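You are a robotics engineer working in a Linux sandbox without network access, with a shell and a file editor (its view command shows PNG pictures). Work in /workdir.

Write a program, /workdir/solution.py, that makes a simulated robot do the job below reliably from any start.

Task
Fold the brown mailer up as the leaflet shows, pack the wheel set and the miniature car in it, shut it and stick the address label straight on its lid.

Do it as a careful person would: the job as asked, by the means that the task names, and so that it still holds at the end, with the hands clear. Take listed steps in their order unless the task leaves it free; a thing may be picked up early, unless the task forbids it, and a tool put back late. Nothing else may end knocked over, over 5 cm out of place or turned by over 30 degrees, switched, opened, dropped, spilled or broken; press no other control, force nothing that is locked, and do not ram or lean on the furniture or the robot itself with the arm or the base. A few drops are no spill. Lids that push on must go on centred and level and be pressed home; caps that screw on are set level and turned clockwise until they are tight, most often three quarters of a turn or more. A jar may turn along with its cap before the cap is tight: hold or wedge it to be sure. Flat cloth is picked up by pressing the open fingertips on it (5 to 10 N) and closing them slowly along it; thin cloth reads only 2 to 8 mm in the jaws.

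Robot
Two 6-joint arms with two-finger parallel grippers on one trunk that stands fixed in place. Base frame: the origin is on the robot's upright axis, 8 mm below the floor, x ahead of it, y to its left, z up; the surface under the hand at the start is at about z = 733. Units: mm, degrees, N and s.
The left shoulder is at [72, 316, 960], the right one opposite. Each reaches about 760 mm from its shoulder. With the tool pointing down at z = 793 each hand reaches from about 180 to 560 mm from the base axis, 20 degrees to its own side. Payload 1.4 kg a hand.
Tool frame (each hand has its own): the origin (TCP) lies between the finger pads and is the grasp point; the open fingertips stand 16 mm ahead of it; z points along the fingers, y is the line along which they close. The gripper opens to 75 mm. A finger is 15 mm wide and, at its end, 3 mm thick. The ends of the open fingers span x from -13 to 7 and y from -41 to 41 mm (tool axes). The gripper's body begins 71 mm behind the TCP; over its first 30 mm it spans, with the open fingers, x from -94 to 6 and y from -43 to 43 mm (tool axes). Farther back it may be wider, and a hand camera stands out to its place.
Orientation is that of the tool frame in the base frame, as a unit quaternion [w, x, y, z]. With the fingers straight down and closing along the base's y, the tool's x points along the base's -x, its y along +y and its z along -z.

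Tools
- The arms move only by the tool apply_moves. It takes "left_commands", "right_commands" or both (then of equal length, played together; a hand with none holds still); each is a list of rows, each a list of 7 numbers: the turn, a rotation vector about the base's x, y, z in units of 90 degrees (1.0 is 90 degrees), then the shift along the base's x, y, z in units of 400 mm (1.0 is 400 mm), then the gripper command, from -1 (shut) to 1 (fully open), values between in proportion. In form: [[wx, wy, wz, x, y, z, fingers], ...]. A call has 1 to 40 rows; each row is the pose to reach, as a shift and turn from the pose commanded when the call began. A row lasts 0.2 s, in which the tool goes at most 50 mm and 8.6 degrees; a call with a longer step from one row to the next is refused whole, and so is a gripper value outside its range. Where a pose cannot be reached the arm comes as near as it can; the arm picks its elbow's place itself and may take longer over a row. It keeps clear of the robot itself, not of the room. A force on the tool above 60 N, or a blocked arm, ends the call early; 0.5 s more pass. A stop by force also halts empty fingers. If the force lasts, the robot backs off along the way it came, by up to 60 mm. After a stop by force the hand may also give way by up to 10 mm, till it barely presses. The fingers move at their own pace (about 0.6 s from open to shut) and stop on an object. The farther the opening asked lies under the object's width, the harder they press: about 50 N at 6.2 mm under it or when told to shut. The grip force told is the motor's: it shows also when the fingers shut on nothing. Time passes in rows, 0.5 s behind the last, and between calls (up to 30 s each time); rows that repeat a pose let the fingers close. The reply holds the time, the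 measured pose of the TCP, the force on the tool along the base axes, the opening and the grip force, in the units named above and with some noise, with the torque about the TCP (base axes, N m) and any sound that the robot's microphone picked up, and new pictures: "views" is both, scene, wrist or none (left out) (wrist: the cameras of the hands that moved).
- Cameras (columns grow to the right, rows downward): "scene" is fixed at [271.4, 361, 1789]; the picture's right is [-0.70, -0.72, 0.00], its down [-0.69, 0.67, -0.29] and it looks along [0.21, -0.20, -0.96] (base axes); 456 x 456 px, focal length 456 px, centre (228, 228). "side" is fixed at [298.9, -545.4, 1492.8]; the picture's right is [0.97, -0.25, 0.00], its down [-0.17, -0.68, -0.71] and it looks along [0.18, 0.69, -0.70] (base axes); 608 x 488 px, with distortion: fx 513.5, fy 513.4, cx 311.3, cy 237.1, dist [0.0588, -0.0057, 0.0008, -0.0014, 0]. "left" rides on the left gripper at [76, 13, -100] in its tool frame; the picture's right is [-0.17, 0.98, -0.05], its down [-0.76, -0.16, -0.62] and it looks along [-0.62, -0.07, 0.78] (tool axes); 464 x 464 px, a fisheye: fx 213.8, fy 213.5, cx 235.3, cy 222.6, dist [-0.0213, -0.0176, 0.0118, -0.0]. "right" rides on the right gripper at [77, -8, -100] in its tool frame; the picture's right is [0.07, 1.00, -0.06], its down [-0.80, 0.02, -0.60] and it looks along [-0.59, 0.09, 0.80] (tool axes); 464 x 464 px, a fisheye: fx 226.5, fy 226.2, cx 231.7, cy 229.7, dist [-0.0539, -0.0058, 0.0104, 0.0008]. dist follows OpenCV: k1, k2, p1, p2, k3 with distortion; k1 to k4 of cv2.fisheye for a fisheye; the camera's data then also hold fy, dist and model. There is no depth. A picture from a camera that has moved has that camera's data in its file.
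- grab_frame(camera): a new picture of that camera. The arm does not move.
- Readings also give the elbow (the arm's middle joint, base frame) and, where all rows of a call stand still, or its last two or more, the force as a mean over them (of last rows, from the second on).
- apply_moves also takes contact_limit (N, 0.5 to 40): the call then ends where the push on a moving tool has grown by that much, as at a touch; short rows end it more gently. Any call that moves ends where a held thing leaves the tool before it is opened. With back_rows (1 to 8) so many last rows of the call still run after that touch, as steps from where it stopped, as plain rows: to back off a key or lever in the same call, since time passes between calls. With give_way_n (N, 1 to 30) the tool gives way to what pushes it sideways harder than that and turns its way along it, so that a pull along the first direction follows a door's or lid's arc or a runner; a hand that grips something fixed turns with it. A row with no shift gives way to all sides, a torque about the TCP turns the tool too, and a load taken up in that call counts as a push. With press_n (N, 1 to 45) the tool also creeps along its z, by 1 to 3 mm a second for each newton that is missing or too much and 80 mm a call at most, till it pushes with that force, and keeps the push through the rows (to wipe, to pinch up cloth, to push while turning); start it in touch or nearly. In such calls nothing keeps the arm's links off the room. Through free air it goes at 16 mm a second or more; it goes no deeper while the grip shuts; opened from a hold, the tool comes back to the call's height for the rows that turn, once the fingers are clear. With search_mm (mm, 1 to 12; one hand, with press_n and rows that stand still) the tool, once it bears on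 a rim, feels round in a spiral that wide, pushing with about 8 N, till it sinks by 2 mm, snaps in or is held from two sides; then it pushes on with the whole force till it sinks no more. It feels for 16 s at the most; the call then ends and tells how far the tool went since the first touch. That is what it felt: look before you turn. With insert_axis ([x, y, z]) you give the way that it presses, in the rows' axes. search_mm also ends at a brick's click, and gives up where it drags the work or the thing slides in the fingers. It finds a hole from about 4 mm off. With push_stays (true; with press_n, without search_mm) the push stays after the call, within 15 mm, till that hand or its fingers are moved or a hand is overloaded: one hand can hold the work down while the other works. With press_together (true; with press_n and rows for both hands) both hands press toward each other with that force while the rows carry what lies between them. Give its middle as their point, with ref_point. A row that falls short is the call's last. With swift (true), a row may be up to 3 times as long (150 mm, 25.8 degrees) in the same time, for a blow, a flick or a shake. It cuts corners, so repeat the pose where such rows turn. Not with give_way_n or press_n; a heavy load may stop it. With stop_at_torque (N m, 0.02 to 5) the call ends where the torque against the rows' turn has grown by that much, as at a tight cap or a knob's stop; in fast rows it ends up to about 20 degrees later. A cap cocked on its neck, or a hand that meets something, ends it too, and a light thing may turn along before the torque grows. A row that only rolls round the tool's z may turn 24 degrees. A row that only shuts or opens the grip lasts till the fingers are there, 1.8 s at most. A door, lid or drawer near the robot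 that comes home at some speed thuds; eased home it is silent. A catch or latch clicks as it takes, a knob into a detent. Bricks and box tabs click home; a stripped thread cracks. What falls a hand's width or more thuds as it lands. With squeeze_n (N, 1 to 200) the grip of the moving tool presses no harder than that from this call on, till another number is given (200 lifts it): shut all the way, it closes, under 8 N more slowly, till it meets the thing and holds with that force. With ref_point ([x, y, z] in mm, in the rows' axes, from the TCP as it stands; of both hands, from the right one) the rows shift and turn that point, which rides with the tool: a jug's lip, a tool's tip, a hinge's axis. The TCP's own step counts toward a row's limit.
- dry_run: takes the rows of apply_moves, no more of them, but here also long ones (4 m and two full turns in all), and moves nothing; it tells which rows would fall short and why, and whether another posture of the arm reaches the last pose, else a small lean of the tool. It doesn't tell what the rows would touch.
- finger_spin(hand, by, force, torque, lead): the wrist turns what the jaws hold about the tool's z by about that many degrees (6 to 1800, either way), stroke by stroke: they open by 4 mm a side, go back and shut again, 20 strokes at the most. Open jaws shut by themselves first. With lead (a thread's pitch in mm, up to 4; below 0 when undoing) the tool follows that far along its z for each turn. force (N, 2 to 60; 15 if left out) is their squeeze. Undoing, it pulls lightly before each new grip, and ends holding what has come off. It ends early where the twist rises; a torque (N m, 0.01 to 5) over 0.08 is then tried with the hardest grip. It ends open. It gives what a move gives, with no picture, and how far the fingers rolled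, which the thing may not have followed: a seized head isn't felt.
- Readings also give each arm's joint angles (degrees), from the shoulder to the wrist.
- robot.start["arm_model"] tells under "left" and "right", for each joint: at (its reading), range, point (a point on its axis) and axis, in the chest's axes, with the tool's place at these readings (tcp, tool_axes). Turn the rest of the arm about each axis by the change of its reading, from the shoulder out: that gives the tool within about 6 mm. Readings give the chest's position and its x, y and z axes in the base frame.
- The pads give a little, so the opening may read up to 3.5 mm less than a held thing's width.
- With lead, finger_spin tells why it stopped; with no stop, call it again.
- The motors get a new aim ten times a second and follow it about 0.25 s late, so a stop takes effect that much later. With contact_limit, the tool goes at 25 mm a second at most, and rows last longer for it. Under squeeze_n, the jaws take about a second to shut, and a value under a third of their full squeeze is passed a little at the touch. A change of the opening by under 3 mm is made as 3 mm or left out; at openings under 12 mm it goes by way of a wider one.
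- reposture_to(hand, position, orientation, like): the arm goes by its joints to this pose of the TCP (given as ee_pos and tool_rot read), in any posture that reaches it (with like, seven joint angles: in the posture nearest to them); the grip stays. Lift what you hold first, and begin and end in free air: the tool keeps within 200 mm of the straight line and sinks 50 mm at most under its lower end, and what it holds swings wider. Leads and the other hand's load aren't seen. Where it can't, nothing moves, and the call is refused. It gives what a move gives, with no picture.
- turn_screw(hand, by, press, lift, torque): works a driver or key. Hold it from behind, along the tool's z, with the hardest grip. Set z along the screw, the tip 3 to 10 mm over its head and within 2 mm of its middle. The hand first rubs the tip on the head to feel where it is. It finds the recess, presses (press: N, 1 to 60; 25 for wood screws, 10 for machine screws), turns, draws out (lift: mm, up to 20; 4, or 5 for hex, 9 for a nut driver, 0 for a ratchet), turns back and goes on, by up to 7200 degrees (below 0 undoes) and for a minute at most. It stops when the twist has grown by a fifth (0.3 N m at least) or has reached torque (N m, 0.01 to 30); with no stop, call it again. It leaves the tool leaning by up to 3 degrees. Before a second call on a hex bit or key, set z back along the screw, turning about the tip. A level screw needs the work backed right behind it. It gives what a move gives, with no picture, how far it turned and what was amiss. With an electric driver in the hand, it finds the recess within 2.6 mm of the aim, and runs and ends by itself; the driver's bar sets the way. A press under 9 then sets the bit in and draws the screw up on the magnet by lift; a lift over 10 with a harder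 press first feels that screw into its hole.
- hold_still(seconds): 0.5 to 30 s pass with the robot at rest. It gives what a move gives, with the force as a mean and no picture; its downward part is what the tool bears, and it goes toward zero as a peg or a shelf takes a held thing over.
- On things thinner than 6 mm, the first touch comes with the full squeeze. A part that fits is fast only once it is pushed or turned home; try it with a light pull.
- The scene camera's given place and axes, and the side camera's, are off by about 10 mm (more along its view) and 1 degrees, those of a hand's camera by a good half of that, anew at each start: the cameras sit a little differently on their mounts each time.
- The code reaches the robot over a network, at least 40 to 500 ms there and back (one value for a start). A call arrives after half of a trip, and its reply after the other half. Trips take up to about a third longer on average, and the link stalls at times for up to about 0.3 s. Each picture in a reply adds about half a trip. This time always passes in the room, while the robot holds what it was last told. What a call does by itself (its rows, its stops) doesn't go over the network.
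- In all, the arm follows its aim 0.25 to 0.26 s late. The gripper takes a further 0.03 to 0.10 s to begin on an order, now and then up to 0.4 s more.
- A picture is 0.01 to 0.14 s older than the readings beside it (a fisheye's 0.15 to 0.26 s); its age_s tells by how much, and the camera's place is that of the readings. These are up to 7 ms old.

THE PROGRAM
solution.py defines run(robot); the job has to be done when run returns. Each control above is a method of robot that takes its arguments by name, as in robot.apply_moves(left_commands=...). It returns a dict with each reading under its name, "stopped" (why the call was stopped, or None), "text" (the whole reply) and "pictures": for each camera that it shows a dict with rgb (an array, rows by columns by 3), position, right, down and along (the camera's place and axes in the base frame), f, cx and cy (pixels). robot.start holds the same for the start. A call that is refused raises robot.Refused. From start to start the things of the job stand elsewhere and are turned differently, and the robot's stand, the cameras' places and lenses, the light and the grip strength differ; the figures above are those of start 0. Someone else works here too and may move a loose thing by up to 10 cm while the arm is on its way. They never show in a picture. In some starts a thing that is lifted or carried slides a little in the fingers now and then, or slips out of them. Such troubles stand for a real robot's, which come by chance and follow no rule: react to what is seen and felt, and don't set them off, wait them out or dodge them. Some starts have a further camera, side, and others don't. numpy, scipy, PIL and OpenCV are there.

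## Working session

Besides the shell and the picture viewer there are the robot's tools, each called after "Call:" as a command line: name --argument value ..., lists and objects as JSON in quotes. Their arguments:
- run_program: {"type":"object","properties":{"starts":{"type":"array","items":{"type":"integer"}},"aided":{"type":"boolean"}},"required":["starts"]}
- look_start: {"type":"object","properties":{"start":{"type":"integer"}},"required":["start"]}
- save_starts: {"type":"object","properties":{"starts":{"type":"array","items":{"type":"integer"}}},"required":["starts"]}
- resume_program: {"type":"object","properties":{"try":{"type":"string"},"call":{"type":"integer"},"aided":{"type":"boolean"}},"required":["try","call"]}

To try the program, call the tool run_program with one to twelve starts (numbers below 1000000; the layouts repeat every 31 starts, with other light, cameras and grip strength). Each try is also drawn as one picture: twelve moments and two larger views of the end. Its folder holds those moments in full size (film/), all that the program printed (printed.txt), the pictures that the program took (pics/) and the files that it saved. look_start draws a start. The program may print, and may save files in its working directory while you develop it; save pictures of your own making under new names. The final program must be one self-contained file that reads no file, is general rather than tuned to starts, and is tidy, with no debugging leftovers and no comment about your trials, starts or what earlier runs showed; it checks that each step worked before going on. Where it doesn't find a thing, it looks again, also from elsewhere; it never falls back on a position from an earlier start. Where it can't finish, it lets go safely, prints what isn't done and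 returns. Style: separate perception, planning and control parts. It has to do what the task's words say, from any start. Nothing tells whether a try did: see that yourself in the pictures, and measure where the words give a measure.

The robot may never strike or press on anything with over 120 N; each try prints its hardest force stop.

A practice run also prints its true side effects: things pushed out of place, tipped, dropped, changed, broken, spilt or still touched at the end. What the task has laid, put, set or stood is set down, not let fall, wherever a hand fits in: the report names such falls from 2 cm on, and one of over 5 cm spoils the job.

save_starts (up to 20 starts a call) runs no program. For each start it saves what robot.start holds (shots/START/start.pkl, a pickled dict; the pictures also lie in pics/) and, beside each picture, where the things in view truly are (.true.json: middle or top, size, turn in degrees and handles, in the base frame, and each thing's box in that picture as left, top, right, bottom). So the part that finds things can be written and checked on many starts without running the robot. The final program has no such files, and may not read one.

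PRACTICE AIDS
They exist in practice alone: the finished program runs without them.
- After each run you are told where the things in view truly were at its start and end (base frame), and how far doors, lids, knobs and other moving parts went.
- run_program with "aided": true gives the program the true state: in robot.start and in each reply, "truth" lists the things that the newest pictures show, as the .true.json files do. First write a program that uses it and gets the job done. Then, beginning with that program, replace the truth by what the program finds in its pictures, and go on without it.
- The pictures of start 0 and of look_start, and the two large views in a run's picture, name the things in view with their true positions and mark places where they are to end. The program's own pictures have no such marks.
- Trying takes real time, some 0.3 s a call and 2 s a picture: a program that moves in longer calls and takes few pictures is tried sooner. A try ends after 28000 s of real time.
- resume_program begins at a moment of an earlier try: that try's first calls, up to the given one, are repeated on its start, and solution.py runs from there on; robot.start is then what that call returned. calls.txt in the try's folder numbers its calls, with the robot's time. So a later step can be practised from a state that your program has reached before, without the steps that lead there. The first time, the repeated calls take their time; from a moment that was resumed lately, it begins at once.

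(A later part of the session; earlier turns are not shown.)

```bash
cd /workdir && cat src/70_job.py
```

```text
# =====================================================================================================
# The job: looking and moving
# =====================================================================================================

class Worker:
    """Knows the arms and what has been seen so far; looks at things and plays moves."""

    def __init__(self, robot):
        self.robot, self.arms = robot, Arms(robot)
        self.calibration, self.palettes = Calibration(), {}
        self.mailer, self.table, self.goods = None, None, {}
        self.hold, self.pinch = None, None

    @property
    def table_height(self):
        return self.mailer.pose.p[2] if self.mailer else USUAL_TABLE_HEIGHT

    def play(self, moves, frame=None):
        for move in moves:
            self.arms.move({move.hand: [step.within(frame or self.mailer.pose) for step in move.steps]}, **move.options)
            if self.arms[move.hand].tip.gap(self.arms[move.hand].aim)[0] > 25:
                raise Mishap('the %s hand did not get to its place' % move.hand)

    def retire(self, *hands):
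        self.arms.move({hand: [Step(resting(hand, self.table_height), 0)] for hand in hands}, FAST)

    def let_go(self, hand, height=95, grip=None):
        """Eases off, opens to the given width and rises to that height over the table."""
        pose = self.arms[hand].aim
        self.arms.move({hand: [pose, Step(pose, grip)]}, SLOW, rest=2 if grip else 0, squeeze_n=FULL_SQUEEZE)
        if pose.p[2] < self.table_height + height:
            self.arms.move({hand: [Pose((*pose.p[:2], self.table_height + height), pose.R)]}, BRISK)

    def take_hold(self, moves):
        """Holds the mailer in this way, unless it is held so already."""
        if self.hold is not moves:
            self.release_hold()
            self.play(moves)
            self.hold = moves

    def release_hold(self, height=95):
        """A hand that presses rises to that height; one that grips opens and leaves the way it came."""
        hold, self.hold = self.hold, None
        if hold and any('squeeze_n' in move.options for move in hold):
            hand, way_in = hold[0].hand, hold[0].steps + hold[1].steps
            self.let_go(hand, 0, way_in[0].grip)
            self.play([Move(hand, way_in[::-1], BRISK)], self.arms[hand].aim @ way_in[-1].pose.inverse())
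        elif hold:
            self.let_go(hold[0].hand, height)

    @staticmethod
    def tries(complaint, count=3):
        yield from range(count)
        raise Failure(complaint)

    @contextmanager
    def guarded(self):
        """After a mishap both hands come clear, so that the step can be looked at and tried again."""
        try:
            yield
        except Mishap as mishap:
            print('Backing off:', mishap)
            self.come_clear()

    def come_clear(self):
        """Both hands stop pushing where they are, open, rise (over the lid, if they are near it) and retire."""
        holder = self.hold[0].hand if self.hold else RIGHT
        with suppress(Mishap):
            self.arms.move({hand: [self.arms[hand].tip] for hand in HANDS}, SLOW)
        for hand in (OTHER[holder], holder):
            with suppress(Mishap):
                if hand == holder:
                    self.release_hold(0)
            with suppress(Mishap):
                near_lid = self.mailer and self.mailer.angles.get('back', 0) > 30 and self.mailer.pose.gap(self.arms[hand].tip)[0] < 280
                has_label = hand == RIGHT and self.pinch
                self.let_go(hand, 250 if near_lid else 130, None if has_label else min(OPEN, self.arms[hand].width + 25))
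        for hand in HANDS + HANDS[:1]:
            with suppress(Mishap):
                self.retire(hand)
                self.arms.settle(hand)

    def look(self, views):
        """Takes the hands to these poses and gives their pictures."""
        if any(self.arms[hand].in_doubt for hand in views):
            self.arms.move({hand: [pose] for hand, pose in views.items()}, FAST)
            for hand in views:
                self.arms.settle(hand)
        reply = self.arms.move({hand: [Step(pose, 0)] for hand, pose in views.items()}, FAST, rest=2, views='wrist')
        return [self.picture(hand, reply) for hand in views]

    def picture(self, hand, reply=None):
        if not reply or hand not in reply['pictures']:
            reply = self.robot.grab_frame(camera=hand)
        return Picture(reply['pictures'][hand], self.arms[hand])

    def look_down_at(self, hand, target, distance, lean=15):
        homeward = unit((arm_foot(hand) - target)[:2])
        return self.look({hand: viewing(self.arms[hand].errors, target, distance, homeward, -lean * homeward)})[0]

    def inspect(self, hands, target, expected=None, spread=25):
        """Measures the mailer anew; the panels in `expected` have been bent to about these angles."""
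        expected = expected or {}
        before = {name: int(self.mailer.angles.get(name, 0)) for name in expected}
        ranges = {name: (min(before[name], angle - spread), max(before[name], angle + spread)) for name, angle in expected.items()}
        leans = ((-18, 28), (4, 46)) if expected else ((-15, 28),)
        guess, fits = self.mailer.folded(expected), []
        for attempt in self.tries('the mailer could not be made out', 4):
            pictures = []
            for ahead, aside in leans:
                pictures += self.look({hand: viewing(self.arms[hand].errors, guess.pose @ target, 210 + 20 * attempt, -X,
                                                     (ahead - 6 * attempt, (aside - 4 * attempt) * SIDE[hand])) for hand in hands})
            fits.append(self.fit(pictures, guess, ranges))
            best = max(fits, key=lambda fit: fit.agreement)
            if best.good and (best.agreement > 0.62 - 0.06 * attempt or not guess.angles):
                self.mailer = best.mailer
                return self.mailer.angles
            guess = Mailer(best.mailer.pose, guess.angles)

    def fit(self, pictures, expected, ranges):
        return MailerFit(pictures, self.palettes, self.table, expected, ranges)

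    def sight_blank(self, picture):
        """A sighting of the flat blank, near where it is thought to be or else anywhere; None if it doesn't show."""
        for search in (False, True) if picture.hand in self.palettes else (True,):
            blank = search_blank(picture, self.table_height) if search else self.mailer
            palette = self.palettes.get(picture.hand) or Palette(picture, blank)
            sighting = Sighting(picture, palette, blank)
            if sighting.good:
                self.palettes[picture.hand], self.mailer = palette, blank
                return sighting
        return None

    def find_blank(self):
        for hand, x, y in ((RIGHT, 440, 20), (LEFT, 460, 180), (RIGHT, 420, -160), (LEFT, 560, 60)):
            self.retire(OTHER[hand])
            if self.sight_blank(self.look_down_at(hand, vec(x, y, self.table_height), 300)):
                return
        raise Failure('the flat mailer was not found')

    def calibrate(self, views, distance):
        """Looks at the flat blank from many sides; this tells the errors of the arms and where it lies."""
        for _ in self.tries('the pictures of the flat mailer do not agree'):
            pictures, sightings = [], []
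            for hand in (RIGHT, LEFT):
                self.retire(OTHER[hand])
                for view in calibration_views(self.arms[hand].errors, self.mailer, views, distance):
                    with self.guarded():
                        pictures += self.look({hand: view})
                        sightings.append(self.sight_blank(pictures[-1]))
            shift = self.calibration.add(self.mailer.pose, [sighting for sighting in sightings if sighting])
            if shift:
                break
            self.find_blank()
        self.mailer = Mailer(self.calibration.places[-1])
        for hand in HANDS:
            self.arms[hand].recalibrate(self.calibration.errors[hand])
        for picture in pictures:
            picture.pose = picture.posture.camera_pose(self.calibration.errors[picture.hand])
        for thing in [self.table, self.table.feeder, *self.goods.values()] if self.table else ():
            thing.pose = shift @ thing.pose
        return pictures

    def locate_feeder(self, near):
        for attempt in self.tries('the label feeder was not found', 4):
            spot = near + ((0, 0, 0), (0, 0, 0), (80, -120, 0), (-60, -150, 0))[attempt]
            picture = self.look_down_at(RIGHT, spot + FEEDER_SIZE[2] * Z, 200 if attempt else 170)
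            feeder, score = search_feeder([picture], self.palettes, spot, 260)
            if score > 0.45:
                return feeder

    def locate_label(self):
        """The label on the feeder, or None."""
        for distance in (90, 120, 150):
            if not self.pinch:
                self.table.feeder = self.locate_feeder(self.table.feeder.pose.p)
            guess = self.table.feeder.pose @ Pose(LABEL_ON_FEEDER)
            label, share = fit_label(self.look_down_at(RIGHT, guess.p, distance, 0), guess)
            if share > 0.5:
                return label
        return None

    def sight_label(self, expected):
        """The label against its place on the lid, or None; seen from over the middle, a bend doesn't seem a skew."""
        for view in islice((view for view in LABEL_VIEWS if self.arms.can_reach(LEFT, self.mailer.pose @ view)), 3):
            picture, = self.look({LEFT: self.mailer.pose @ view})
            fit = self.fit([picture], self.mailer, {})
            place = (fit.mailer if fit.good else self.mailer).pose @ LABEL_PLACE
            label, share = fit_label(picture, place @ expected)
            print('label', difference(place @ expected, label), share)
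            if share > 0.55:
                return place.inverse() @ label
        return None

    def locate_good(self, name):
        """Looks closely at where a good was last seen, and round the left of the table if it isn't there."""
        spots = [self.table.pose @ spot for spot in ((130, -150, 0), (360, -150, 0), (130, -400, 0), (360, -400, 0), (200, -600, 0))]
        spots = ([self.goods[name].pose.p] if name in self.goods else []) + spots
        for _ in self.tries('the %s was not found' % name, len(spots)):
            spot = spots.pop(0)
            height = 280 if np.linalg.norm(spot - self.mailer.pose.p) < 240 and self.mailer.angles else 170
            good = find_good(name, self.look_down_at(LEFT, spot, height), self.palettes[LEFT], self.table, spot, 250)
            if good:
                self.goods[name] = good
                if np.linalg.norm(good.pose.p - spot) < 60:
                    return good
                spots.insert(0, good.pose.p)


# =====================================================================================================
# The job: its steps
# =====================================================================================================

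class Job(Worker):
    def __init__(self, robot):
        super().__init__(robot)
        self.loads, self.stations, self.quarter_turn = {}, {}, []

    def survey(self):
        self.find_blank()
        pictures = self.calibrate(FIRST_VIEWS, 250)
        pictures.append(self.look_down_at(LEFT, self.mailer.pose.p + (40, 300, 0), 260))
        feeder = self.locate_feeder(search_feeder(pictures, self.palettes, self.mailer.pose.p + (60, -350, 0), 320)[0].pose.p)
        self.table = find_table(pictures, self.palettes, self.mailer, feeder)
        self.plan()
        for name in PACKING_PLACES:
            for picture in pictures[::-1]:
                good = find_good(name, picture, self.palettes[picture.hand], self.table, self.table.pose @ (230, -250, 0), 330)
                if good:
                    self.goods[name] = good
                    break
            else:
                self.locate_good(name)

    def plan(self):
        places = [level_pose(x, y, self.table_height, yaw) @ LABEL_PLACE for x, y, yaw in ((430, 80, FACING), (460, 140, FACING + 10))]
        self.loads = workloads(plan_pinch(self.arms[RIGHT].errors, self.table.feeder.pose @ Pose(LABEL_ON_FEEDER), places))
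        self.stations = plan_stations(self.loads, self.table)
        self.quarter_turn = plan_turn(Mailer(self.stations['long walls'], WALLS_UP), self.stations[LEFT], self.table)

    def others(self, name):
        return [good for other, good in self.goods.items() if other != name]

    def pick_up(self, name):
        """Takes a good in the left hand and lifts it a little."""
        reserve = JOINT_RESERVE
        for _ in self.tries('the %s could not be picked up' % name, 6):
            good = self.locate_good(name)
            grasp = plan_grasp(self.arms[LEFT].errors, good, self.others(name), reserve)
            with self.guarded():
                if not grasp:
                    self.play(rake(good), Pose())
                    continue
                self.play(take_good(grasp), Pose())
                if self.arms[LEFT].width > 0.5 * good.size[1]:
                    self.arms.move({LEFT: [grasp.pose.shifted(15 * Z)]}, SLOW, carrying=True)
                    return grasp
                self.let_go(LEFT, grip=grasp.opening)
            reserve += 1

    def carry(self, grasp, path, goal):
        """Carries the held good along a path and sets it down; where the way is barred, it is put back."""
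        hand = self.arms[LEFT]
        try:
            self.play(lower_good(path, goal), Pose())
        except Mishap:
            if hand.width < 10:
                raise
            passed, goal = path[:np.argmin([hand.tip.gap(pose)[0] for pose in path])], grasp.pose
            aloft = Pose((*hand.tip.p[:2], self.table_height + 100), hand.tip.R)
            self.play(lower_good([aloft, *passed[::-1], goal.shifted(20 * Z)], goal), Pose())
        self.play(leave_good(goal, hand.width), Pose())

    def swept(self, route=()):
        """Where on the table the mailer or a hand will pass, or a good would be out of reach behind the lid."""
        hulls = [self.stations[name] @ load.hull[load.hull[:, 2] < 35] for name, load in self.loads.items()]
        hulls += [pose @ (scale * FLAT_OUTLINE) for pose in route for scale in (1, 0.4)]
        hulls += [pose @ FLAT_OUTLINE[np.abs(FLAT_OUTLINE[:, 1]) < 60] for pose in self.quarter_turn]
        return cKDTree(np.vstack(hulls + [self.stations['packing'] @ BEHIND_THE_LID])[:, :2])

    def parked(self, name, swept, grasp=None):
        return plan_parking(self.arms[LEFT].errors, self.goods[name], self.others(name), swept, self.table, grasp)

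    def park(self, name, grasp, swept):
        parked = self.parked(name, swept, grasp)
        with self.guarded():
            self.carry(grasp, [pose.shifted(28 * Z) for pose in (grasp.pose, parked.pose @ grasp.hold)], parked.pose @ grasp.hold)
            self.goods[name] = parked

    def clear_the_way(self, route):
< truncated lines 293-295 >
...return swept.query(good.footprint()[:, :2])[0].min()

        swept = self.swept(route)
        for _ in range(4):
            blocking = [name for name, good in self.goods.items() if room(good) < min(14, room(self.parked(name, swept)) - 8)]
            if not blocking:
                return
            name = min(blocking, key=lambda name: np.linalg.norm(self.goods[name].pose.p - arm_foot(LEFT)))
            self.retire(RIGHT)
            self.park(name, self.pick_up(name), swept)
            self.locate_good(name)

    def is_at(self, station, lenience):
        """Whether the mailer stands about as well as at a station."""
        load, goal = self.loads[station], self.stations[station]
        goal.p[2] = self.table_height
        return (np.all(self.mailer.pose.gap(goal) < vec(15, 4) * lenience)
                or load.cost(self.mailer.pose, self.table) < load.cost(goal, self.table) + 2 * lenience)

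    def slide_blank(self):
        lenience = 1.0
        for _ in self.tries('the flat mailer could not be slid into place', 12):
            if self.is_at('long walls', lenience):
                break
            lenience += 0.5 * self.is_at('long walls', 3)
            strokes = plan_strokes(self.mailer.pose, self.stations['long walls'], self.table)
            self.clear_the_way([pose for _, route in strokes for pose in route])
            with self.guarded():
                self.stroke(*strokes[0])
            self.inspect(HANDS, BALANCE_POINT)
        self.clear_the_way([self.mailer.pose])
        self.calibrate(WORKING_VIEWS, 210)

    def stroke(self, cage, route):
        """The fingertips feel for the table and then barely press on it, so that they slide freely."""
        def both(speed, *stops, **options):
            paths = {hand: [cage.step(hand, pose, felt[hand] + w, *more) for pose, w, *more in stops] for hand in HANDS}
            return self.arms.move(paths, speed, **options)

        def feel():
            return {hand: np.clip(self.arms[hand].tip.p[2] - self.table_height, -8, 6) for hand in HANDS}

        def strayed(pose):
            return np.any(self.mailer.pose.gap(pose) > vec(25, 12))

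        self.inspect(HANDS, BALANCE_POINT)
        if strayed(route[0]):
            return
        pose, felt = self.mailer.pose, dict.fromkeys(HANDS, 0.0)
        both(FAST, (pose, 100, 10), (pose, 30, 10))
        both(SLOW, (pose, 0, 10), (pose, -4, 10, 3), rest=2)
        felt = feel()
        both(CREEP, (pose, -4, 10), (pose, -4, 0), rest=1)
        for start in range(1, len(route), 5):
            poses, felt = route[start:start + 5], feel()
            reply, pose = both(SLOW, *[(pose, -4, 0) for pose in poses], rest=2, views='wrist'), poses[-1]
            fit = self.fit([self.picture(hand, reply) for hand in HANDS], Mailer(pose), {})
            self.mailer = fit.mailer if fit.good else Mailer(pose)
            if strayed(pose) or not fit.good:
                break
        both(SLOW, (pose, 2, 3), (pose, 20, 5))
        both(FAST, (pose, 120, 10))

    def prise_up(self, hand, panel, name, target, hold=None):
        for _ in self.tries('the %s could not be bent up' % name, 4):
            if self.mailer.angles.get(name, 0) > 8:
                return
            with self.guarded():
                if hold:
                    self.take_hold(hold)
                self.inspect([hand], target)
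                self.play(prise(hand, panel))
            self.inspect([hand], target, {name: 16}, spread=16)

    def prise_edges(self):
        for hand, panel, target in ((LEFT, 'flap', (0, 150, 0)), (RIGHT, 'front', (0, -40, 0))):
            self.retire(OTHER[hand])
            self.prise_up(hand, panel, panel, target)

    def fold_back_wall(self):
        self.play([beside_long_wall(LEFT)])
        for attempt in self.tries('the back wall does not stay up', 4):
            with self.guarded():
                if self.mailer.angles.get('back', 0) < 55:
                    self.take_hold(HOLD_FOR_LID)
                    self.inspect([LEFT], (0, 150, 0))
                    self.play(take_flap())
                    if self.arms[LEFT].width < CARD / 4:
                        raise Mishap('the fingers missed the flap')
                    self.play(swing_lid())
                    self.release_hold(12)
                self.take_hold(HOLD_FOR_BACK_WALL)
                self.play(set_back_wall(1 + 0.3 * attempt))
                self.release_hold()
            angle = self.inspect(HANDS, (0, 50, 40), {'back': 88, 'lid': 0, 'flap': -10, 'left back ear': -25, 'right back ear': -25})['back']
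            self.play([beside_long_wall(LEFT)])
            if angle > 85 - attempt:
                return

    def fold_front_wall(self):
        self.play([beside_long_wall(RIGHT)])
        for attempt in self.tries('the front wall does not stay up', 4):
            with self.guarded():
                self.take_hold(HOLD_FOR_FRONT_WALL)
                self.play(set_front_wall(1 + 0.3 * attempt))
            if self.inspect([RIGHT], (0, -110, 20), {'front': 88, 'left front ear': -25, 'right front ear': -25})['front'] > 85 - attempt:
                return

    def bring_to(self, station, lenience=1.0):
        """Slides the box by its front wall; tells whether that was needed."""
        goal = self.stations[station]
        for attempt in self.tries('the mailer could not be moved into place', 5):
            if self.is_at(station, lenience + attempt / 3):
                return attempt > 0
            with self.guarded():
                self.release_hold()
                self.retire(RIGHT)
                if self.mailer.angles.get('flap', 0) > 30:
                    self.play([beside_end(LEFT)])
                self.take_hold(GRIP_FOR_TURNING)
                held = GRIP_FOR_TURNING[-1].steps[-1]
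                self.arms.move({LEFT: [held.within(pose) for pose in plan_turn(self.mailer, goal, self.table)]}, BRISK, rest=1)
                self.mailer = Mailer(goal, self.mailer.angles)
                self.release_hold()
            self.inspect(HANDS, (0, 0, 30))

    def fold_ears(self, hand, hold):
        target = (60 * END[hand], 0, 20)
        self.prise_up(hand, 'inner', hand + ' inner', (100 * END[hand], 0, 10), hold)
        for _ in self.tries('the %s ears do not stay in' % hand):
            loose = [wall for wall in ('back', 'front') if self.mailer.angles['%s %s ear' % (hand, wall)] < 60]
            if not loose:
                return
            self.bring_to(hand, 3)
            with self.guarded():
                self.take_hold(hold)
                for wall in loose:
                    self.play(fold_ear(hand, wall))
            self.inspect([hand], target, {'%s %s ear' % (hand, wall): 95 for wall in loose}, spread=10)

    def fold_left_ears(self):
        self.bring_to(LEFT)
        self.play([beside_end(LEFT)])
        self.fold_ears(LEFT, HOLD_FOR_EARS)
        self.take_hold(HOLD_FOR_EARS)
        self.play(draw_walls_in(LEFT) + [beside_end(LEFT)])

    def roll_left_wall(self):
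        self.lock_end_wall(LEFT, HOLD_FOR_ROLLING)

    def fold_right_ears(self):
        self.bring_to(RIGHT)
        self.release_hold()
        self.play([beside_end(RIGHT)])
        self.fold_ears(RIGHT, HOLD_BY_LEFT_WALL)

    def roll_right_wall(self):
        self.lock_end_wall(RIGHT, HOLD_BY_LEFT_WALL)

    def lock_end_wall(self, hand, hold):
        panels = [hand + ' ' + panel for panel in ('outer', 'top', 'inner')]
        for _ in self.tries('the %s end wall does not lock' % hand, 4):
            if self.mailer.angles.get(panels[0], 0) > 80:
                return
            self.bring_to(hand, 3)
            self.arms.sounds = ''
            with self.guarded():
                self.take_hold(hold)
                self.inspect([hand], (100 * END[hand], 0, 10))
                self.play(roll_end_wall(hand, lying=self.mailer.angles.get(panels[0], 0) < 25))
                self.press_tabs_home(hand)
                self.play(leave_end_wall(hand))
            if 'click' in self.arms.sounds:
                self.mailer = self.mailer.folded(dict.fromkeys(held_by_tabs(hand), 89.5))
                self.inspect([hand], (70 * END[hand], 0, 20))
            else:
                self.inspect([hand], (100 * END[hand], 0, 20), dict(zip(panels, (52, 36, 68))), 20)

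    def press_tabs_home(self, hand):
        for force in (42, 46, 50, 50):
            self.play(squeeze_end_wall(hand))
            for up in range(2, 15, 2):
                if self.arms[hand].width > 10.2:
                    self.play(ease_end_wall(hand, up))
            if self.arms[hand].squeeze > 14:
                self.play(loosen_on_end_wall(hand))
            self.play(press_end_wall(hand, force) + square_end_wall(hand))
            if 'click' in self.arms.sounds:
                return

    def pack(self):
        self.release_hold()
        self.bring_to('packing')
        self.retire(RIGHT)
        for _ in self.tries('the goods could not be packed', 8):
            self.inspect([LEFT], (-20, 0, 20))
            if self.bring_to('packing', 3):
                self.retire(RIGHT)
            picture, = self.look({LEFT: self.mailer.pose @ pointing((55, -15, 135), -X, (-10, -12))})
            seen = {name: find_inside(name, picture, self.palettes[LEFT], self.mailer) for name in PACKING_PLACES}
            outside = [name for name, u in seen.items() if u is None]
            self.play([beside_end(LEFT)])
            if not outside:
                return
            self.goods = {name: self.goods[name] for name in outside if name in self.goods}
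            usual = PACKING_PLACES[outside[0]]
            self.pack_good(outside[0], -usual if any(u and u * usual > 0 for u in seen.values()) else usual)

    def pack_good(self, name, u):
        grasp, box = self.pick_up(name), self.mailer.pose
        if not grasp.fits_box:
            return self.park(name, grasp, self.swept())
        inside = packing_pose(u, grasp)
        with self.guarded():
            self.carry(grasp, [box @ pose for pose in way_into_box(box.inverse() @ grasp.pose, inside)], box @ inside)

    def crease_lid(self):
        """Bends the tuck flap and the wings about square to the upright lid."""
        bent = {'lid': 0, 'flap': int(self.mailer.angles['flap'])}
        for _ in self.tries('the flap and the wings do not stay bent', 8):
            angles = self.inspect(HANDS, (0, 0, 60), bent)
            slack = [hand for hand in HANDS if angles.get(hand + ' wing', 0) < 80]
            if angles['flap'] < 45:
                hand, moves, bent = LEFT, crease_flap(self.mailer.lid_lean, angles['flap']), {'lid': 0, 'flap': 65}
            elif slack:
                hand, moves, bent = slack[0], crease_wing(slack[0]), {'lid': 0, slack[0] + ' wing': 92}
            else:
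                return
            self.bring_to('packing', 3)
            with self.guarded():
                self.play([beside_end(hand), beside_end(OTHER[hand])])
                self.take_hold(HOLD_BY_FRONT_WALL[OTHER[hand]])
                self.play(moves)
                self.release_hold()

    def shut(self):
        """A lid that is ajar is pressed down again; one that has sprung half open is raised and tucked in anew."""
        for attempt in self.tries('the lid does not stay shut', 5):
            with self.guarded():
                if 25 < self.mailer.lid_lean < 70:
                    self.work_on_lid(raise_lid(self.mailer.lid_lean, self.mailer.angles['flap']))
                    self.crease_lid()
                if self.mailer.lid_lean < 70:
                    self.bring_to('closing')
                    self.work_on_lid(tuck_flap_in(self.mailer.lid_lean, self.mailer.angles['flap']) + press_lid())
                else:
                    self.work_on_lid([Move(LEFT, [Step(Pose((-15, -35, 130), OVER_LID), 56)], FAST)] + press_lid())
            self.inspect(HANDS, (0, 0, 40), {'lid': 90, 'flap': 90})
            if self.mailer.lid_lean > 87 - 3 * attempt:
                return

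    def work_on_lid(self, moves):
        self.play([beside_end(hand) for hand in HANDS])
        self.take_hold(HOLD_BY_RIGHT_RIM)
        self.play(moves)
        self.release_hold(130)

    def stick_label(self):
        """Holds the label square over the lid, lays it down and pins its far end."""
        for attempt in range(3):
            if attempt or not self.pinch:
                self.peel_label()
            self.inspect([LEFT], (0, 0, 40))
            self.play(BESIDE_LABEL)
            if self.square_label(self.mailer.pose @ LABEL_PLACE):
                break
        self.play(self.pinch.lay() + PIN_LABEL, self.mailer.pose @ LABEL_PLACE)

    def peel_label(self):
        """Takes the label from the feeder, unless it has come off already."""
        self.retire(LEFT)
        label = self.locate_label()
        if label:
            pinch = plan_pinch(self.arms[RIGHT].errors, label, [self.mailer.pose @ LABEL_PLACE])
            self.play(pinch.peel(), label)
            self.pinch = pinch
        elif not self.pinch:
            raise Failure('there is no label on the feeder')

    def square_label(self, place):
        """Tells whether the label is in the fingers."""
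        for attempt in range(4):
            self.play(self.pinch.show(), place)
            seen = self.sight_label(self.pinch.shown)
            if not seen:
                return attempt > 0
            if self.pinch.correct(seen) < 1:
                break
        return True

    def smooth_label(self):
        place, pinch, self.pinch = self.mailer.pose @ LABEL_PLACE, self.pinch, None
        self.play(pinch.leave() if pinch else [], place)
        self.let_go(LEFT)
        self.retire(RIGHT)
        self.play(SMOOTH_LABEL, place)
        seen = self.sight_label(Pose())
        if not seen or abs(seen.yaw) > 4:
            raise Failure('the label does not lie straight on the lid')

    STEPS = {survey: 'finding the things', slide_blank: 'laying the flat mailer out', prise_edges: 'lifting its edges',
             fold_back_wall: 'the back wall', fold_front_wall: 'the front wall', fold_left_ears: 'the left ears',
             roll_left_wall: 'the left end wall', fold_right_ears: 'the right ears', roll_right_wall: 'the right end wall',
             pack: 'packing the goods', crease_lid: 'bending the flap and the wings', shut: 'shutting the lid',
             stick_label: 'sticking the label on', smooth_label: 'smoothing the label down straight'}

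    def do(self, step):
        for _ in self.tries('the arms were stopped again and again'):
            with self.guarded():
                return step(self)


def run(robot):
    job = Job(robot)
    undone = dict(Job.STEPS)
    try:
        for step in Job.STEPS:
            job.do(step)
            del undone[step]
    except Failure as failure:
        print('Stopped: %s. Not done: %s.' % (failure, ', '.join(undone.values())))
    job.come_clear()
```

```bash
cd /workdir && cat src/56_stations.py src/44_track.py
```

```text
# =====================================================================================================
# Planning: where on the table each part of the work is done, and how the flat blank gets there
# =====================================================================================================

FLAT_OUTLINE = np.vstack(Mailer(Pose()).rims())
WALLS_UP = {'front': 90, 'back': 90}
BALANCE_POINT = vec(0, 55, 0)
BEHIND_THE_LID = level_grid(Pose((0, 150, 0)), 110, 100, 20).reshape(-1, 3)


class Workload:
    """What a series of moves asks of the mailer's place: reach, free room, and table under it."""

    LANES = vec(-100, -20, 60, 140, 220)

    def __init__(self, moves, shapes, x, y, yaw):
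        self.usual = level_pose(x, y, USUAL_TABLE_HEIGHT, yaw)
        self.tcps = [{hand: self.poses(hand, moves, level_pose(x, lane, USUAL_TABLE_HEIGHT, yaw)) for hand in HANDS} for lane in self.LANES]
        steps = [step for move in moves for step in move.steps]
        hull = np.vstack([step.pose @ np.vstack([gripper_hull(step.grip or 0), CAMERA_HULL]) for step in steps]
                         + [rim for angles in shapes for rim in Mailer(Pose(), angles).rims()])
        self.hull = 10 * np.unique(np.round(hull / 10), axis=0)
        self.feet = np.array([step.pose @ (0, side * (step.grip or 0) / 2, 0) for step in steps for side in (-1, 1)
                              if step.pose.p[2] < 10 and step.push[2] < -1] + [(u, v, 0) for u in (-70, 70) for v in (-50, 50)])

    @staticmethod
    def poses(hand, moves, place):
        """Where the TCP will be, and where it has to be sent for the soft arm to give each push."""
        def led(step):
            q = arm_joints(hand, step.pose @ -TCP_TO_TIP, step.pose.R)
            torques = push_torques(hand, q, step.pose @ (0, 0, -step.behind), step.push)
            return place.inverse() @ arm_chain(hand, q + torques * (JOINT_GIVE + 1 / JOINT_STIFFNESS))[0]

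        steps = [step for move in moves if move.hand == hand and move.options['speed'] < FAST for step in move.steps]
        tcps = [step.pose @ Pose(-TCP_TO_TIP) for step in steps] + [led(step.within(place)) for step in steps if step.push.any()]
        return np.array([tcp.p for tcp in tcps]), np.array([tcp.R for tcp in tcps])

    def cost(self, pose, table):
        tcps = self.tcps[np.argmin(np.abs(self.LANES - pose.p[1]))]
        left = np.vstack([reserves(hand, pose @ p, pose.R @ R) for hand, (p, R) in tcps.items()])
        short = np.maximum(7 - left.min(axis=1), 0)
        distance, angle = self.usual.gap(pose)
        lacks = (21 - table.clearance(pose @ self.hull).min(), 20 - table.margin(pose @ self.feet).min(), 8 - 3 * left[:, -1].min())
        return 0.3 * short.max() + 3 * short.mean() + toll(lacks) + (distance / 80) ** 2 + (angle / 12) ** 2


def toll(lacks):
    return sum(np.maximum(lack / 5, 0) ** 2 for lack in lacks)


def workloads(pinch):
    rolled = {hand: dict.fromkeys(held_by_tabs(hand), 90) for hand in HANDS}

    def end_wall(hand):
        return (prise(hand, 'inner') + fold_ear(hand, 'back') + fold_ear(hand, 'front') + roll_end_wall(hand, True)
                + square_end_wall(hand) + press_end_wall(hand, 44))

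    walls = (prise(LEFT, 'flap') + prise(RIGHT, 'front') + HOLD_FOR_LID + take_flap() + swing_lid() + set_back_wall(1)
             + HOLD_FOR_FRONT_WALL + set_front_wall(1) + GRIP_FOR_TURNING)
    packing = [packing_pose(u, Grasp(Block(Pose(), (75, 50, 20)), 0, PACKING_LEAN)) for u in PACKING_PLACES.values()]
    packing = ([Move(LEFT, packing)] + crease_flap(0, 0)
               + [move for hand in HANDS for move in HOLD_BY_FRONT_WALL[hand] + crease_wing(hand)])
    label = [Move(move.hand, [step.within(LABEL_PLACE) for step in move.steps]) for move in pinch.lay() + PIN_LABEL + pinch.leave()[:2]]
    box = {**rolled[LEFT], **rolled[RIGHT]}
    return {'long walls': Workload(walls, [{}], 400, 0, CROSSWISE),
            LEFT: Workload(GRIP_FOR_TURNING + HOLD_FOR_EARS + HOLD_FOR_ROLLING + end_wall(LEFT) + draw_walls_in(LEFT), [WALLS_UP], 420, 0, FACING),
            RIGHT: Workload(HOLD_BY_LEFT_WALL + end_wall(RIGHT), [rolled[LEFT]], 420, 20, FACING),
            'packing': Workload(packing, [box], 420, 20, FACING),
            'closing': Workload(GRIP_FOR_TURNING + HOLD_BY_RIGHT_RIM + tuck_flap_in(0, 65) + press_lid() + label, [box], 440, 20, FACING)}


def plan_stations(loads, table):
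    """A pose of the mailer for each workload; one that follows another keeps its pose unless a shift pays."""
    places = list(product(range(380, 511, 10), range(-120, 221, 20), range(-20, 31, 10)))
    poses = {name: [level_pose(x, y, table.pose.p[2], load.usual.yaw + skew) for x, y, skew in places] for name, load in loads.items()}
    costs = {name: np.array([load.cost(pose, table) for pose in poses[name]]) for name, load in loads.items()}
    first, *later = loads
    groupings = [np.split(np.array(later, object), 1 + np.flatnonzero(shifts)) for shifts in product((0, 1), repeat=len(later) - 1)]
    best = min(groupings, key=lambda groups: sum(3 + sum(costs[name] for name in group).min() for group in groups))
    return {name: poses[name][np.argmin(sum(costs[member] for member in group))] for group in [[first]] + best for name in group}


class Cage:
    """Two facing nooks of the flat blank; with a fingertip in each, it has to follow the hands."""

    def __init__(self, left, right, risk):
        self.nooks, self.risk = {LEFT: left, RIGHT: right}, risk

    @staticmethod
    def stance(hand, tips):
        """For fingertips at these places: the way to the shoulder, the camera's side, and the lean toward the shoulder.

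        The hand leans no more than its reach asks for, since a fingertip that is pushed ahead digs into the table.
        """
        homeward = (arm_foot(hand) - tips) * (1, 1, 0)
        return unit(homeward), SIDE[hand] * np.cross(unit(homeward), Z), np.interp(np.linalg.norm(homeward, axis=-1), [480, 680], [-10, 40])

    def step(self, hand, blank, w, gap=1.0, down=0.0):
        """The fingertip's edge stays level where the hand leans, or it would ride up onto the card."""
        nook = self.nooks[hand]
        homeward, outward, lean = self.stance(hand, blank @ nook)
        axes = pointing(Z, outward, lean * homeward).R
        tip = nook + np.sign(nook) * (gap + np.abs(blank.R.T @ axes) @ (7, 2.4, 0)) + w * Z
        return Step(Pose(blank @ tip, axes), 0, -down * Z)

    def tolls(self, placed, table):
        """By how much the hands lack reach, room or table under them, for each pose of the blank."""
        lacks, arms = [], []
        for hand, nook in self.nooks.items():
            tips = placed(nook + 12 * np.sign(nook))
            homeward, _, lean = self.stance(hand, tips)
            reach = np.linalg.norm((tips - arm_foot(hand))[..., :2], axis=-1)
            lacks += [(reach - 560) / 20, reach - 640, 240 - reach, 245 - tips[..., 0], 24 - table.margin(tips), 35 - table.clearance(tips)]
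            lacks += [15 - table.clearance(tips + (1.2 * lean[..., None] + side) * homeward) for side in (-66, 66)]
            arms.append([tips + share * (arm_foot(hand) - tips) * (1, 1, 0) for share in (0, 0.2, 0.4)])
        lacks.append((235 - np.min([np.linalg.norm(left - right, axis=-1) for left, right in product(*arms)], axis=0)) / 2)
        return self.risk + toll(lacks)


def cages():
    ear_and_wall, ear_and_wing, wing_and_flap = vec(135, HALF_DEPTH, 0), vec(102, 115, 0), vec(WING_HINGE, 210, 0)
    return [Cage(*(nook * (end, 1, 1), ear_and_wall * (-end, -1, 1))[::order], risk)
            for nook, risk in ((ear_and_wall, 0), (wing_and_flap, 1), (ear_and_wing, 1)) for end in (-1, 1) for order in (1, -1)]


def plan_strokes(start, goal, table):
    """Cages, each with a stretch of poses, that slide the flat blank to its goal past the feeder and without tipping it."""
    new_grip, all_cages = 12.0, cages()
    dx, dy, turned = np.meshgrid(np.arange(-200, 241, 20), np.arange(-320, 341, 20), np.arange(0, 360, 6), indexing='ij')
    x, y, yaw = goal.p[0] + dx, goal.p[1] + dy, goal.yaw + turned

    def placed(point):
        spots = x + 1j * y + np.exp(1j * np.radians(yaw)) * complex(*point[:2])
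        return np.stack([spots.real, spots.imag, np.full(x.shape, start.p[2])], axis=-1)

    room = np.min([table.clearance(placed(point)) for point in FLAT_OUTLINE if np.hypot(*point[:2]) > 110], axis=0)
    tolls = 1 + np.hypot(dx, dy) / 300 + toll([20 - room, 60 - table.margin(placed(BALANCE_POINT))])
    tolls = np.array([tolls + cage.tolls(placed, table) for cage in all_cages])
    there = (dx == 0) & (dy == 0) & (turned == 0)
    to_go = np.where(there, tolls, np.inf)
    for _ in range(90):
        to_go = np.minimum(to_go, tolls + minimum_filter(np.minimum(to_go, to_go.min(axis=0) + tolls + new_grip), (1, 3, 3, 3),
                                                         mode=3 * ['nearest'] + ['wrap']))
    cell = np.unravel_index(np.argmin(np.hypot(x - start.p[0], y - start.p[1]) + np.abs(wrap(yaw - start.yaw))), x.shape)
    strokes, pose = [], start
    while not there[cell]:
        cage, poses = np.argmin([costs[cell] for costs in to_go]), [pose]
        onward = np.minimum(to_go[cage], to_go.min(axis=0) + tolls[cage] + new_grip)
        while onward[cell] == to_go[cage][cell] and not there[cell]:
            near = np.ravel_multi_index(np.add(cell, list(product((0, -1, 1), repeat=3))).T, x.shape, ('clip', 'clip', 'wrap'))
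            cell = np.unravel_index(near[np.argmin(onward.flat[near])], x.shape)
            pose = level_pose(x[cell], y[cell], start.p[2], yaw[cell])
            poses.append(pose)
        strokes.append((all_cages[cage], poses))
    return strokes


def plan_turn(mailer, goal, table):
    """Poses that lead the box to a goal, in an arc if that keeps its flaps off the feeder and the leaflet."""
    outline = np.vstack(Mailer(Pose(), mailer.angles).rims())

    def route(bulge):
        return [mailer.pose.toward(goal, share).shifted(sin(180 * share) * bulge) for share in np.arange(1, 13) / 12]

    def cost(bulge):
        lacks = [lack for pose in route(bulge) for lack in (30 - table.clearance(pose @ outline).min(), 70 - table.margin(pose.p), 370 - pose.p[0])]
        return toll(lacks) + np.linalg.norm(bulge) / 20

    return route(min((vec(x, y, 0) for x in range(-60, 41, 20) for y in range(-100, 141, 20)), key=cost))


def plan_parking(arm, good, others, swept, table, grasp=None):
    """The nearest free place where a good can be set down and taken up again, with its length toward the left shoulder."""
    spots = level_grid(level_pose(450, 300, table.pose.p[2], 0), 250, 450, 10).reshape(-1, 3)
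    homeward = (arm_foot(LEFT) - spots) * (1, 1, 0)
    reach, along = np.linalg.norm(homeward, axis=1), unit(homeward)
    outline = spots + [x * along + y * np.cross(Z, along) for x, y in list(product((-1, 0, 1), repeat=2)) * good.size[:2] / 2]
    room = np.min([*swept.query(outline[..., :2])[0] - 20, *table.margin(outline) - 15, table.clearance(spots) - 70, 610 - reach, reach - 290]
                  + [other.distance(spots) - 80 for other in others], axis=0)
    order = np.argsort(0.03 * np.linalg.norm(spots - good.pose.p, axis=1) - np.minimum(room, 15))
    places = (level_pose(*spots[index], bearing(along[index])) for index in order)
    holds = [option.hold for option in (grasp, Grasp(good, 0, PACKING_LEAN)) if option]
    return Block(next(place for place in places if min(arm.reserves(place @ hold).min() for hold in holds) > JOINT_RESERVE + 2), good.size)


# =====================================================================================================
# Perception: the mailer as it is being folded
# =====================================================================================================

class View:
    """A picture with what it shows of card, of the ground behind it, and of edges."""

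    def __init__(self, picture, palette):
        self.picture = picture
        self.card, self.ground = palette.card_and_ground(picture)
        image = np.dstack([picture.light, 0.3 * cv2.GaussianBlur(np.clip(palette.hues(picture)[0], -0.3, 1), (0, 0), 1.0)])
        self.slopes = np.dstack([cv2.Sobel(image, -1, *order) / 8 for order in ((1, 0), (0, 1))]).astype(np.float32)
        self.open = cv2.dilate(self.card + self.ground, np.ones((5, 5))).astype(np.float32) * picture.clear


class PanelMatches:
    """Points of the panels' edges that aren't hidden, and the clearest edge of the picture near each of them."""

    def __init__(self, view, mailer, radius):
        points, tangents, _ = mailer.edges()
        self.picture, pixels = view.picture, view.picture.project(points)
        along = view.picture.project(points + tangents) - pixels
        shown = (np.linalg.norm(along, axis=1) > 0.35) & (sample(view.open, pixels) > 0.5) & ~mailer.hides(points, view.picture.pose.p)
        along = unit(along)
        normals, offsets = np.c_[along[:, 1], -along[:, 0]], np.arange(-radius - 1, radius + 1.1, 0.5)
        slopes = sample(view.slopes, pixels[:, None] + normals[:, None] * offsets[:, None])[shown].reshape(-1, len(offsets), 2, 2)
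        across, lengthwise = (np.linalg.norm(np.einsum('nd,nkdc->nkc', way[shown], slopes), axis=2) for way in (normals, along))
        peak = (across >= np.roll(across, 1, axis=1)) & (across >= np.roll(across, -1, axis=1)) & (np.abs(offsets) <= radius)
        strength = peak * ramp(across - 2 * lengthwise, 0.002, 0.02) * (1 - (offsets / (radius + 1)) ** 2)
        best = strength.max(axis=1)
        self.shown, self.found = len(best), np.flatnonzero(shown)[best > 0.3]
        self.normals = normals[self.found]
        self.pixels = pixels[self.found] + offsets[strength.argmax(axis=1)[best > 0.3], None] * self.normals
        distinct = np.unique(self.pixels // 5 @ (1000, 1), return_index=True)[1]
        self.support = best[best > 0.3][distinct].sum() - 0.5 * np.sum(1 - best)

    def misses(self, edges, camera):
        return np.sum((self.picture.project(edges[0][self.found], camera) - self.pixels) * self.normals, axis=1) / 2


class MailerFit:
    """The mailer's pose and the angles of its bent panels, as measured in some pictures."""

    def __init__(self, pictures, palettes, table, expected, ranges):
        self.views = [View(picture, palettes[picture.hand]) for picture in pictures]
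        self.table, self.expected = table, expected
        loose_walls = [wall for wall in ('back', 'front') if expected.angles.get(wall, 0) > 60 and wall not in expected.locked]
        self.ranges = {**dict.fromkeys(loose_walls, (66, 96)), **ranges}
        self.mailer = self.fit(expected)
        if self.share_shown(self.mailer) < 0.62:
            self.mailer = max([self.mailer] + [self.fit(start) for start in self.search_poses(expected)], key=self.support)
        self.agreement = self.share_shown(self.mailer)
        self.good = self.agreement > 0.5

    def share_shown(self, mailer):
        """The share of the model's edges that the pictures show."""
        matches = [PanelMatches(view, mailer, 2) for view in self.views]
        return sum(len(match.found) for match in matches) / max(sum(match.shown for match in matches), 200)

    def cover(self, mailer):
        rims = mailer.rims()
        return sum(np.sum((view.card - 0.3 * view.ground)[view.picture.silhouette(rims) > 0]) for view in self.views)

    def support(self, mailer):
        return sum(PanelMatches(view, mailer, 3).support for view in self.views)

    def search_poses(self, mailer):
        """For each of several turns, the place on the table where the mailer covers most card."""
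        def best_near(middle, reach, step, yaw):
            places = [p for p in level_grid(middle.pose, reach, reach, step).reshape(-1, 3) if min(self.table.margin(p), self.table.clearance(p)) > 0]
            return max((Mailer(level_pose(*p, yaw), mailer.angles) for p in places), key=self.cover, default=middle)

        rough = best_near(best_near(mailer, 280, 40, mailer.pose.yaw), 40, 20, mailer.pose.yaw)
        return [best_near(rough, 24, 8, mailer.pose.yaw + turned) for turned in range(-36, 37, 12)]

    def search_angles(self, mailer):
        for name, (low, high) in self.ranges.items():
            mailer = max((mailer.folded({name: angle}) for angle in range(low, high + 1, 3)),
                         key=lambda trial: self.support(trial) - 0.05 * abs(trial.angles[name] - self.expected.angles[name]))
        return mailer

    def adjust(self, start, stages):
        """Draws the model's edges onto those of the pictures."""
        names = [name for name in start.angles if 'top' not in name and name not in self.expected.locked]

        def changed(values):
            return Mailer(start.pose @ level_pose(*values[:2], 0, values[2]), start.angles).folded(
                {name: start.angles[name] + change for name, change in zip(names, values[3:])})

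        def misses(values):
            edges = changed(values).edges()
            return np.concatenate([found.misses(edges, found.picture.pose) for found in matches])

        values, spread = np.zeros(3 + len(names)), np.r_[15, 15, 6, np.full(len(names), 6.0)]
        for radius, tolerance in stages:
            matches = [EdgeMatches(view.picture, view.card, view.ground, changed(values), radius) for view in self.views]
            matches += [PanelMatches(view, changed(values), radius) for view in self.views if radius <= 10]
            values, _ = refine(misses, values, spread, tolerance, rounds=2)
        return changed(values)

    def fit(self, start):
        rough = self.adjust(start, ((18, 4), (10, 2), (5, 1)))
        return self.adjust(self.search_angles(Mailer(rough.pose, start.angles)), ((6, 1.5), (3, 0.7)))
```

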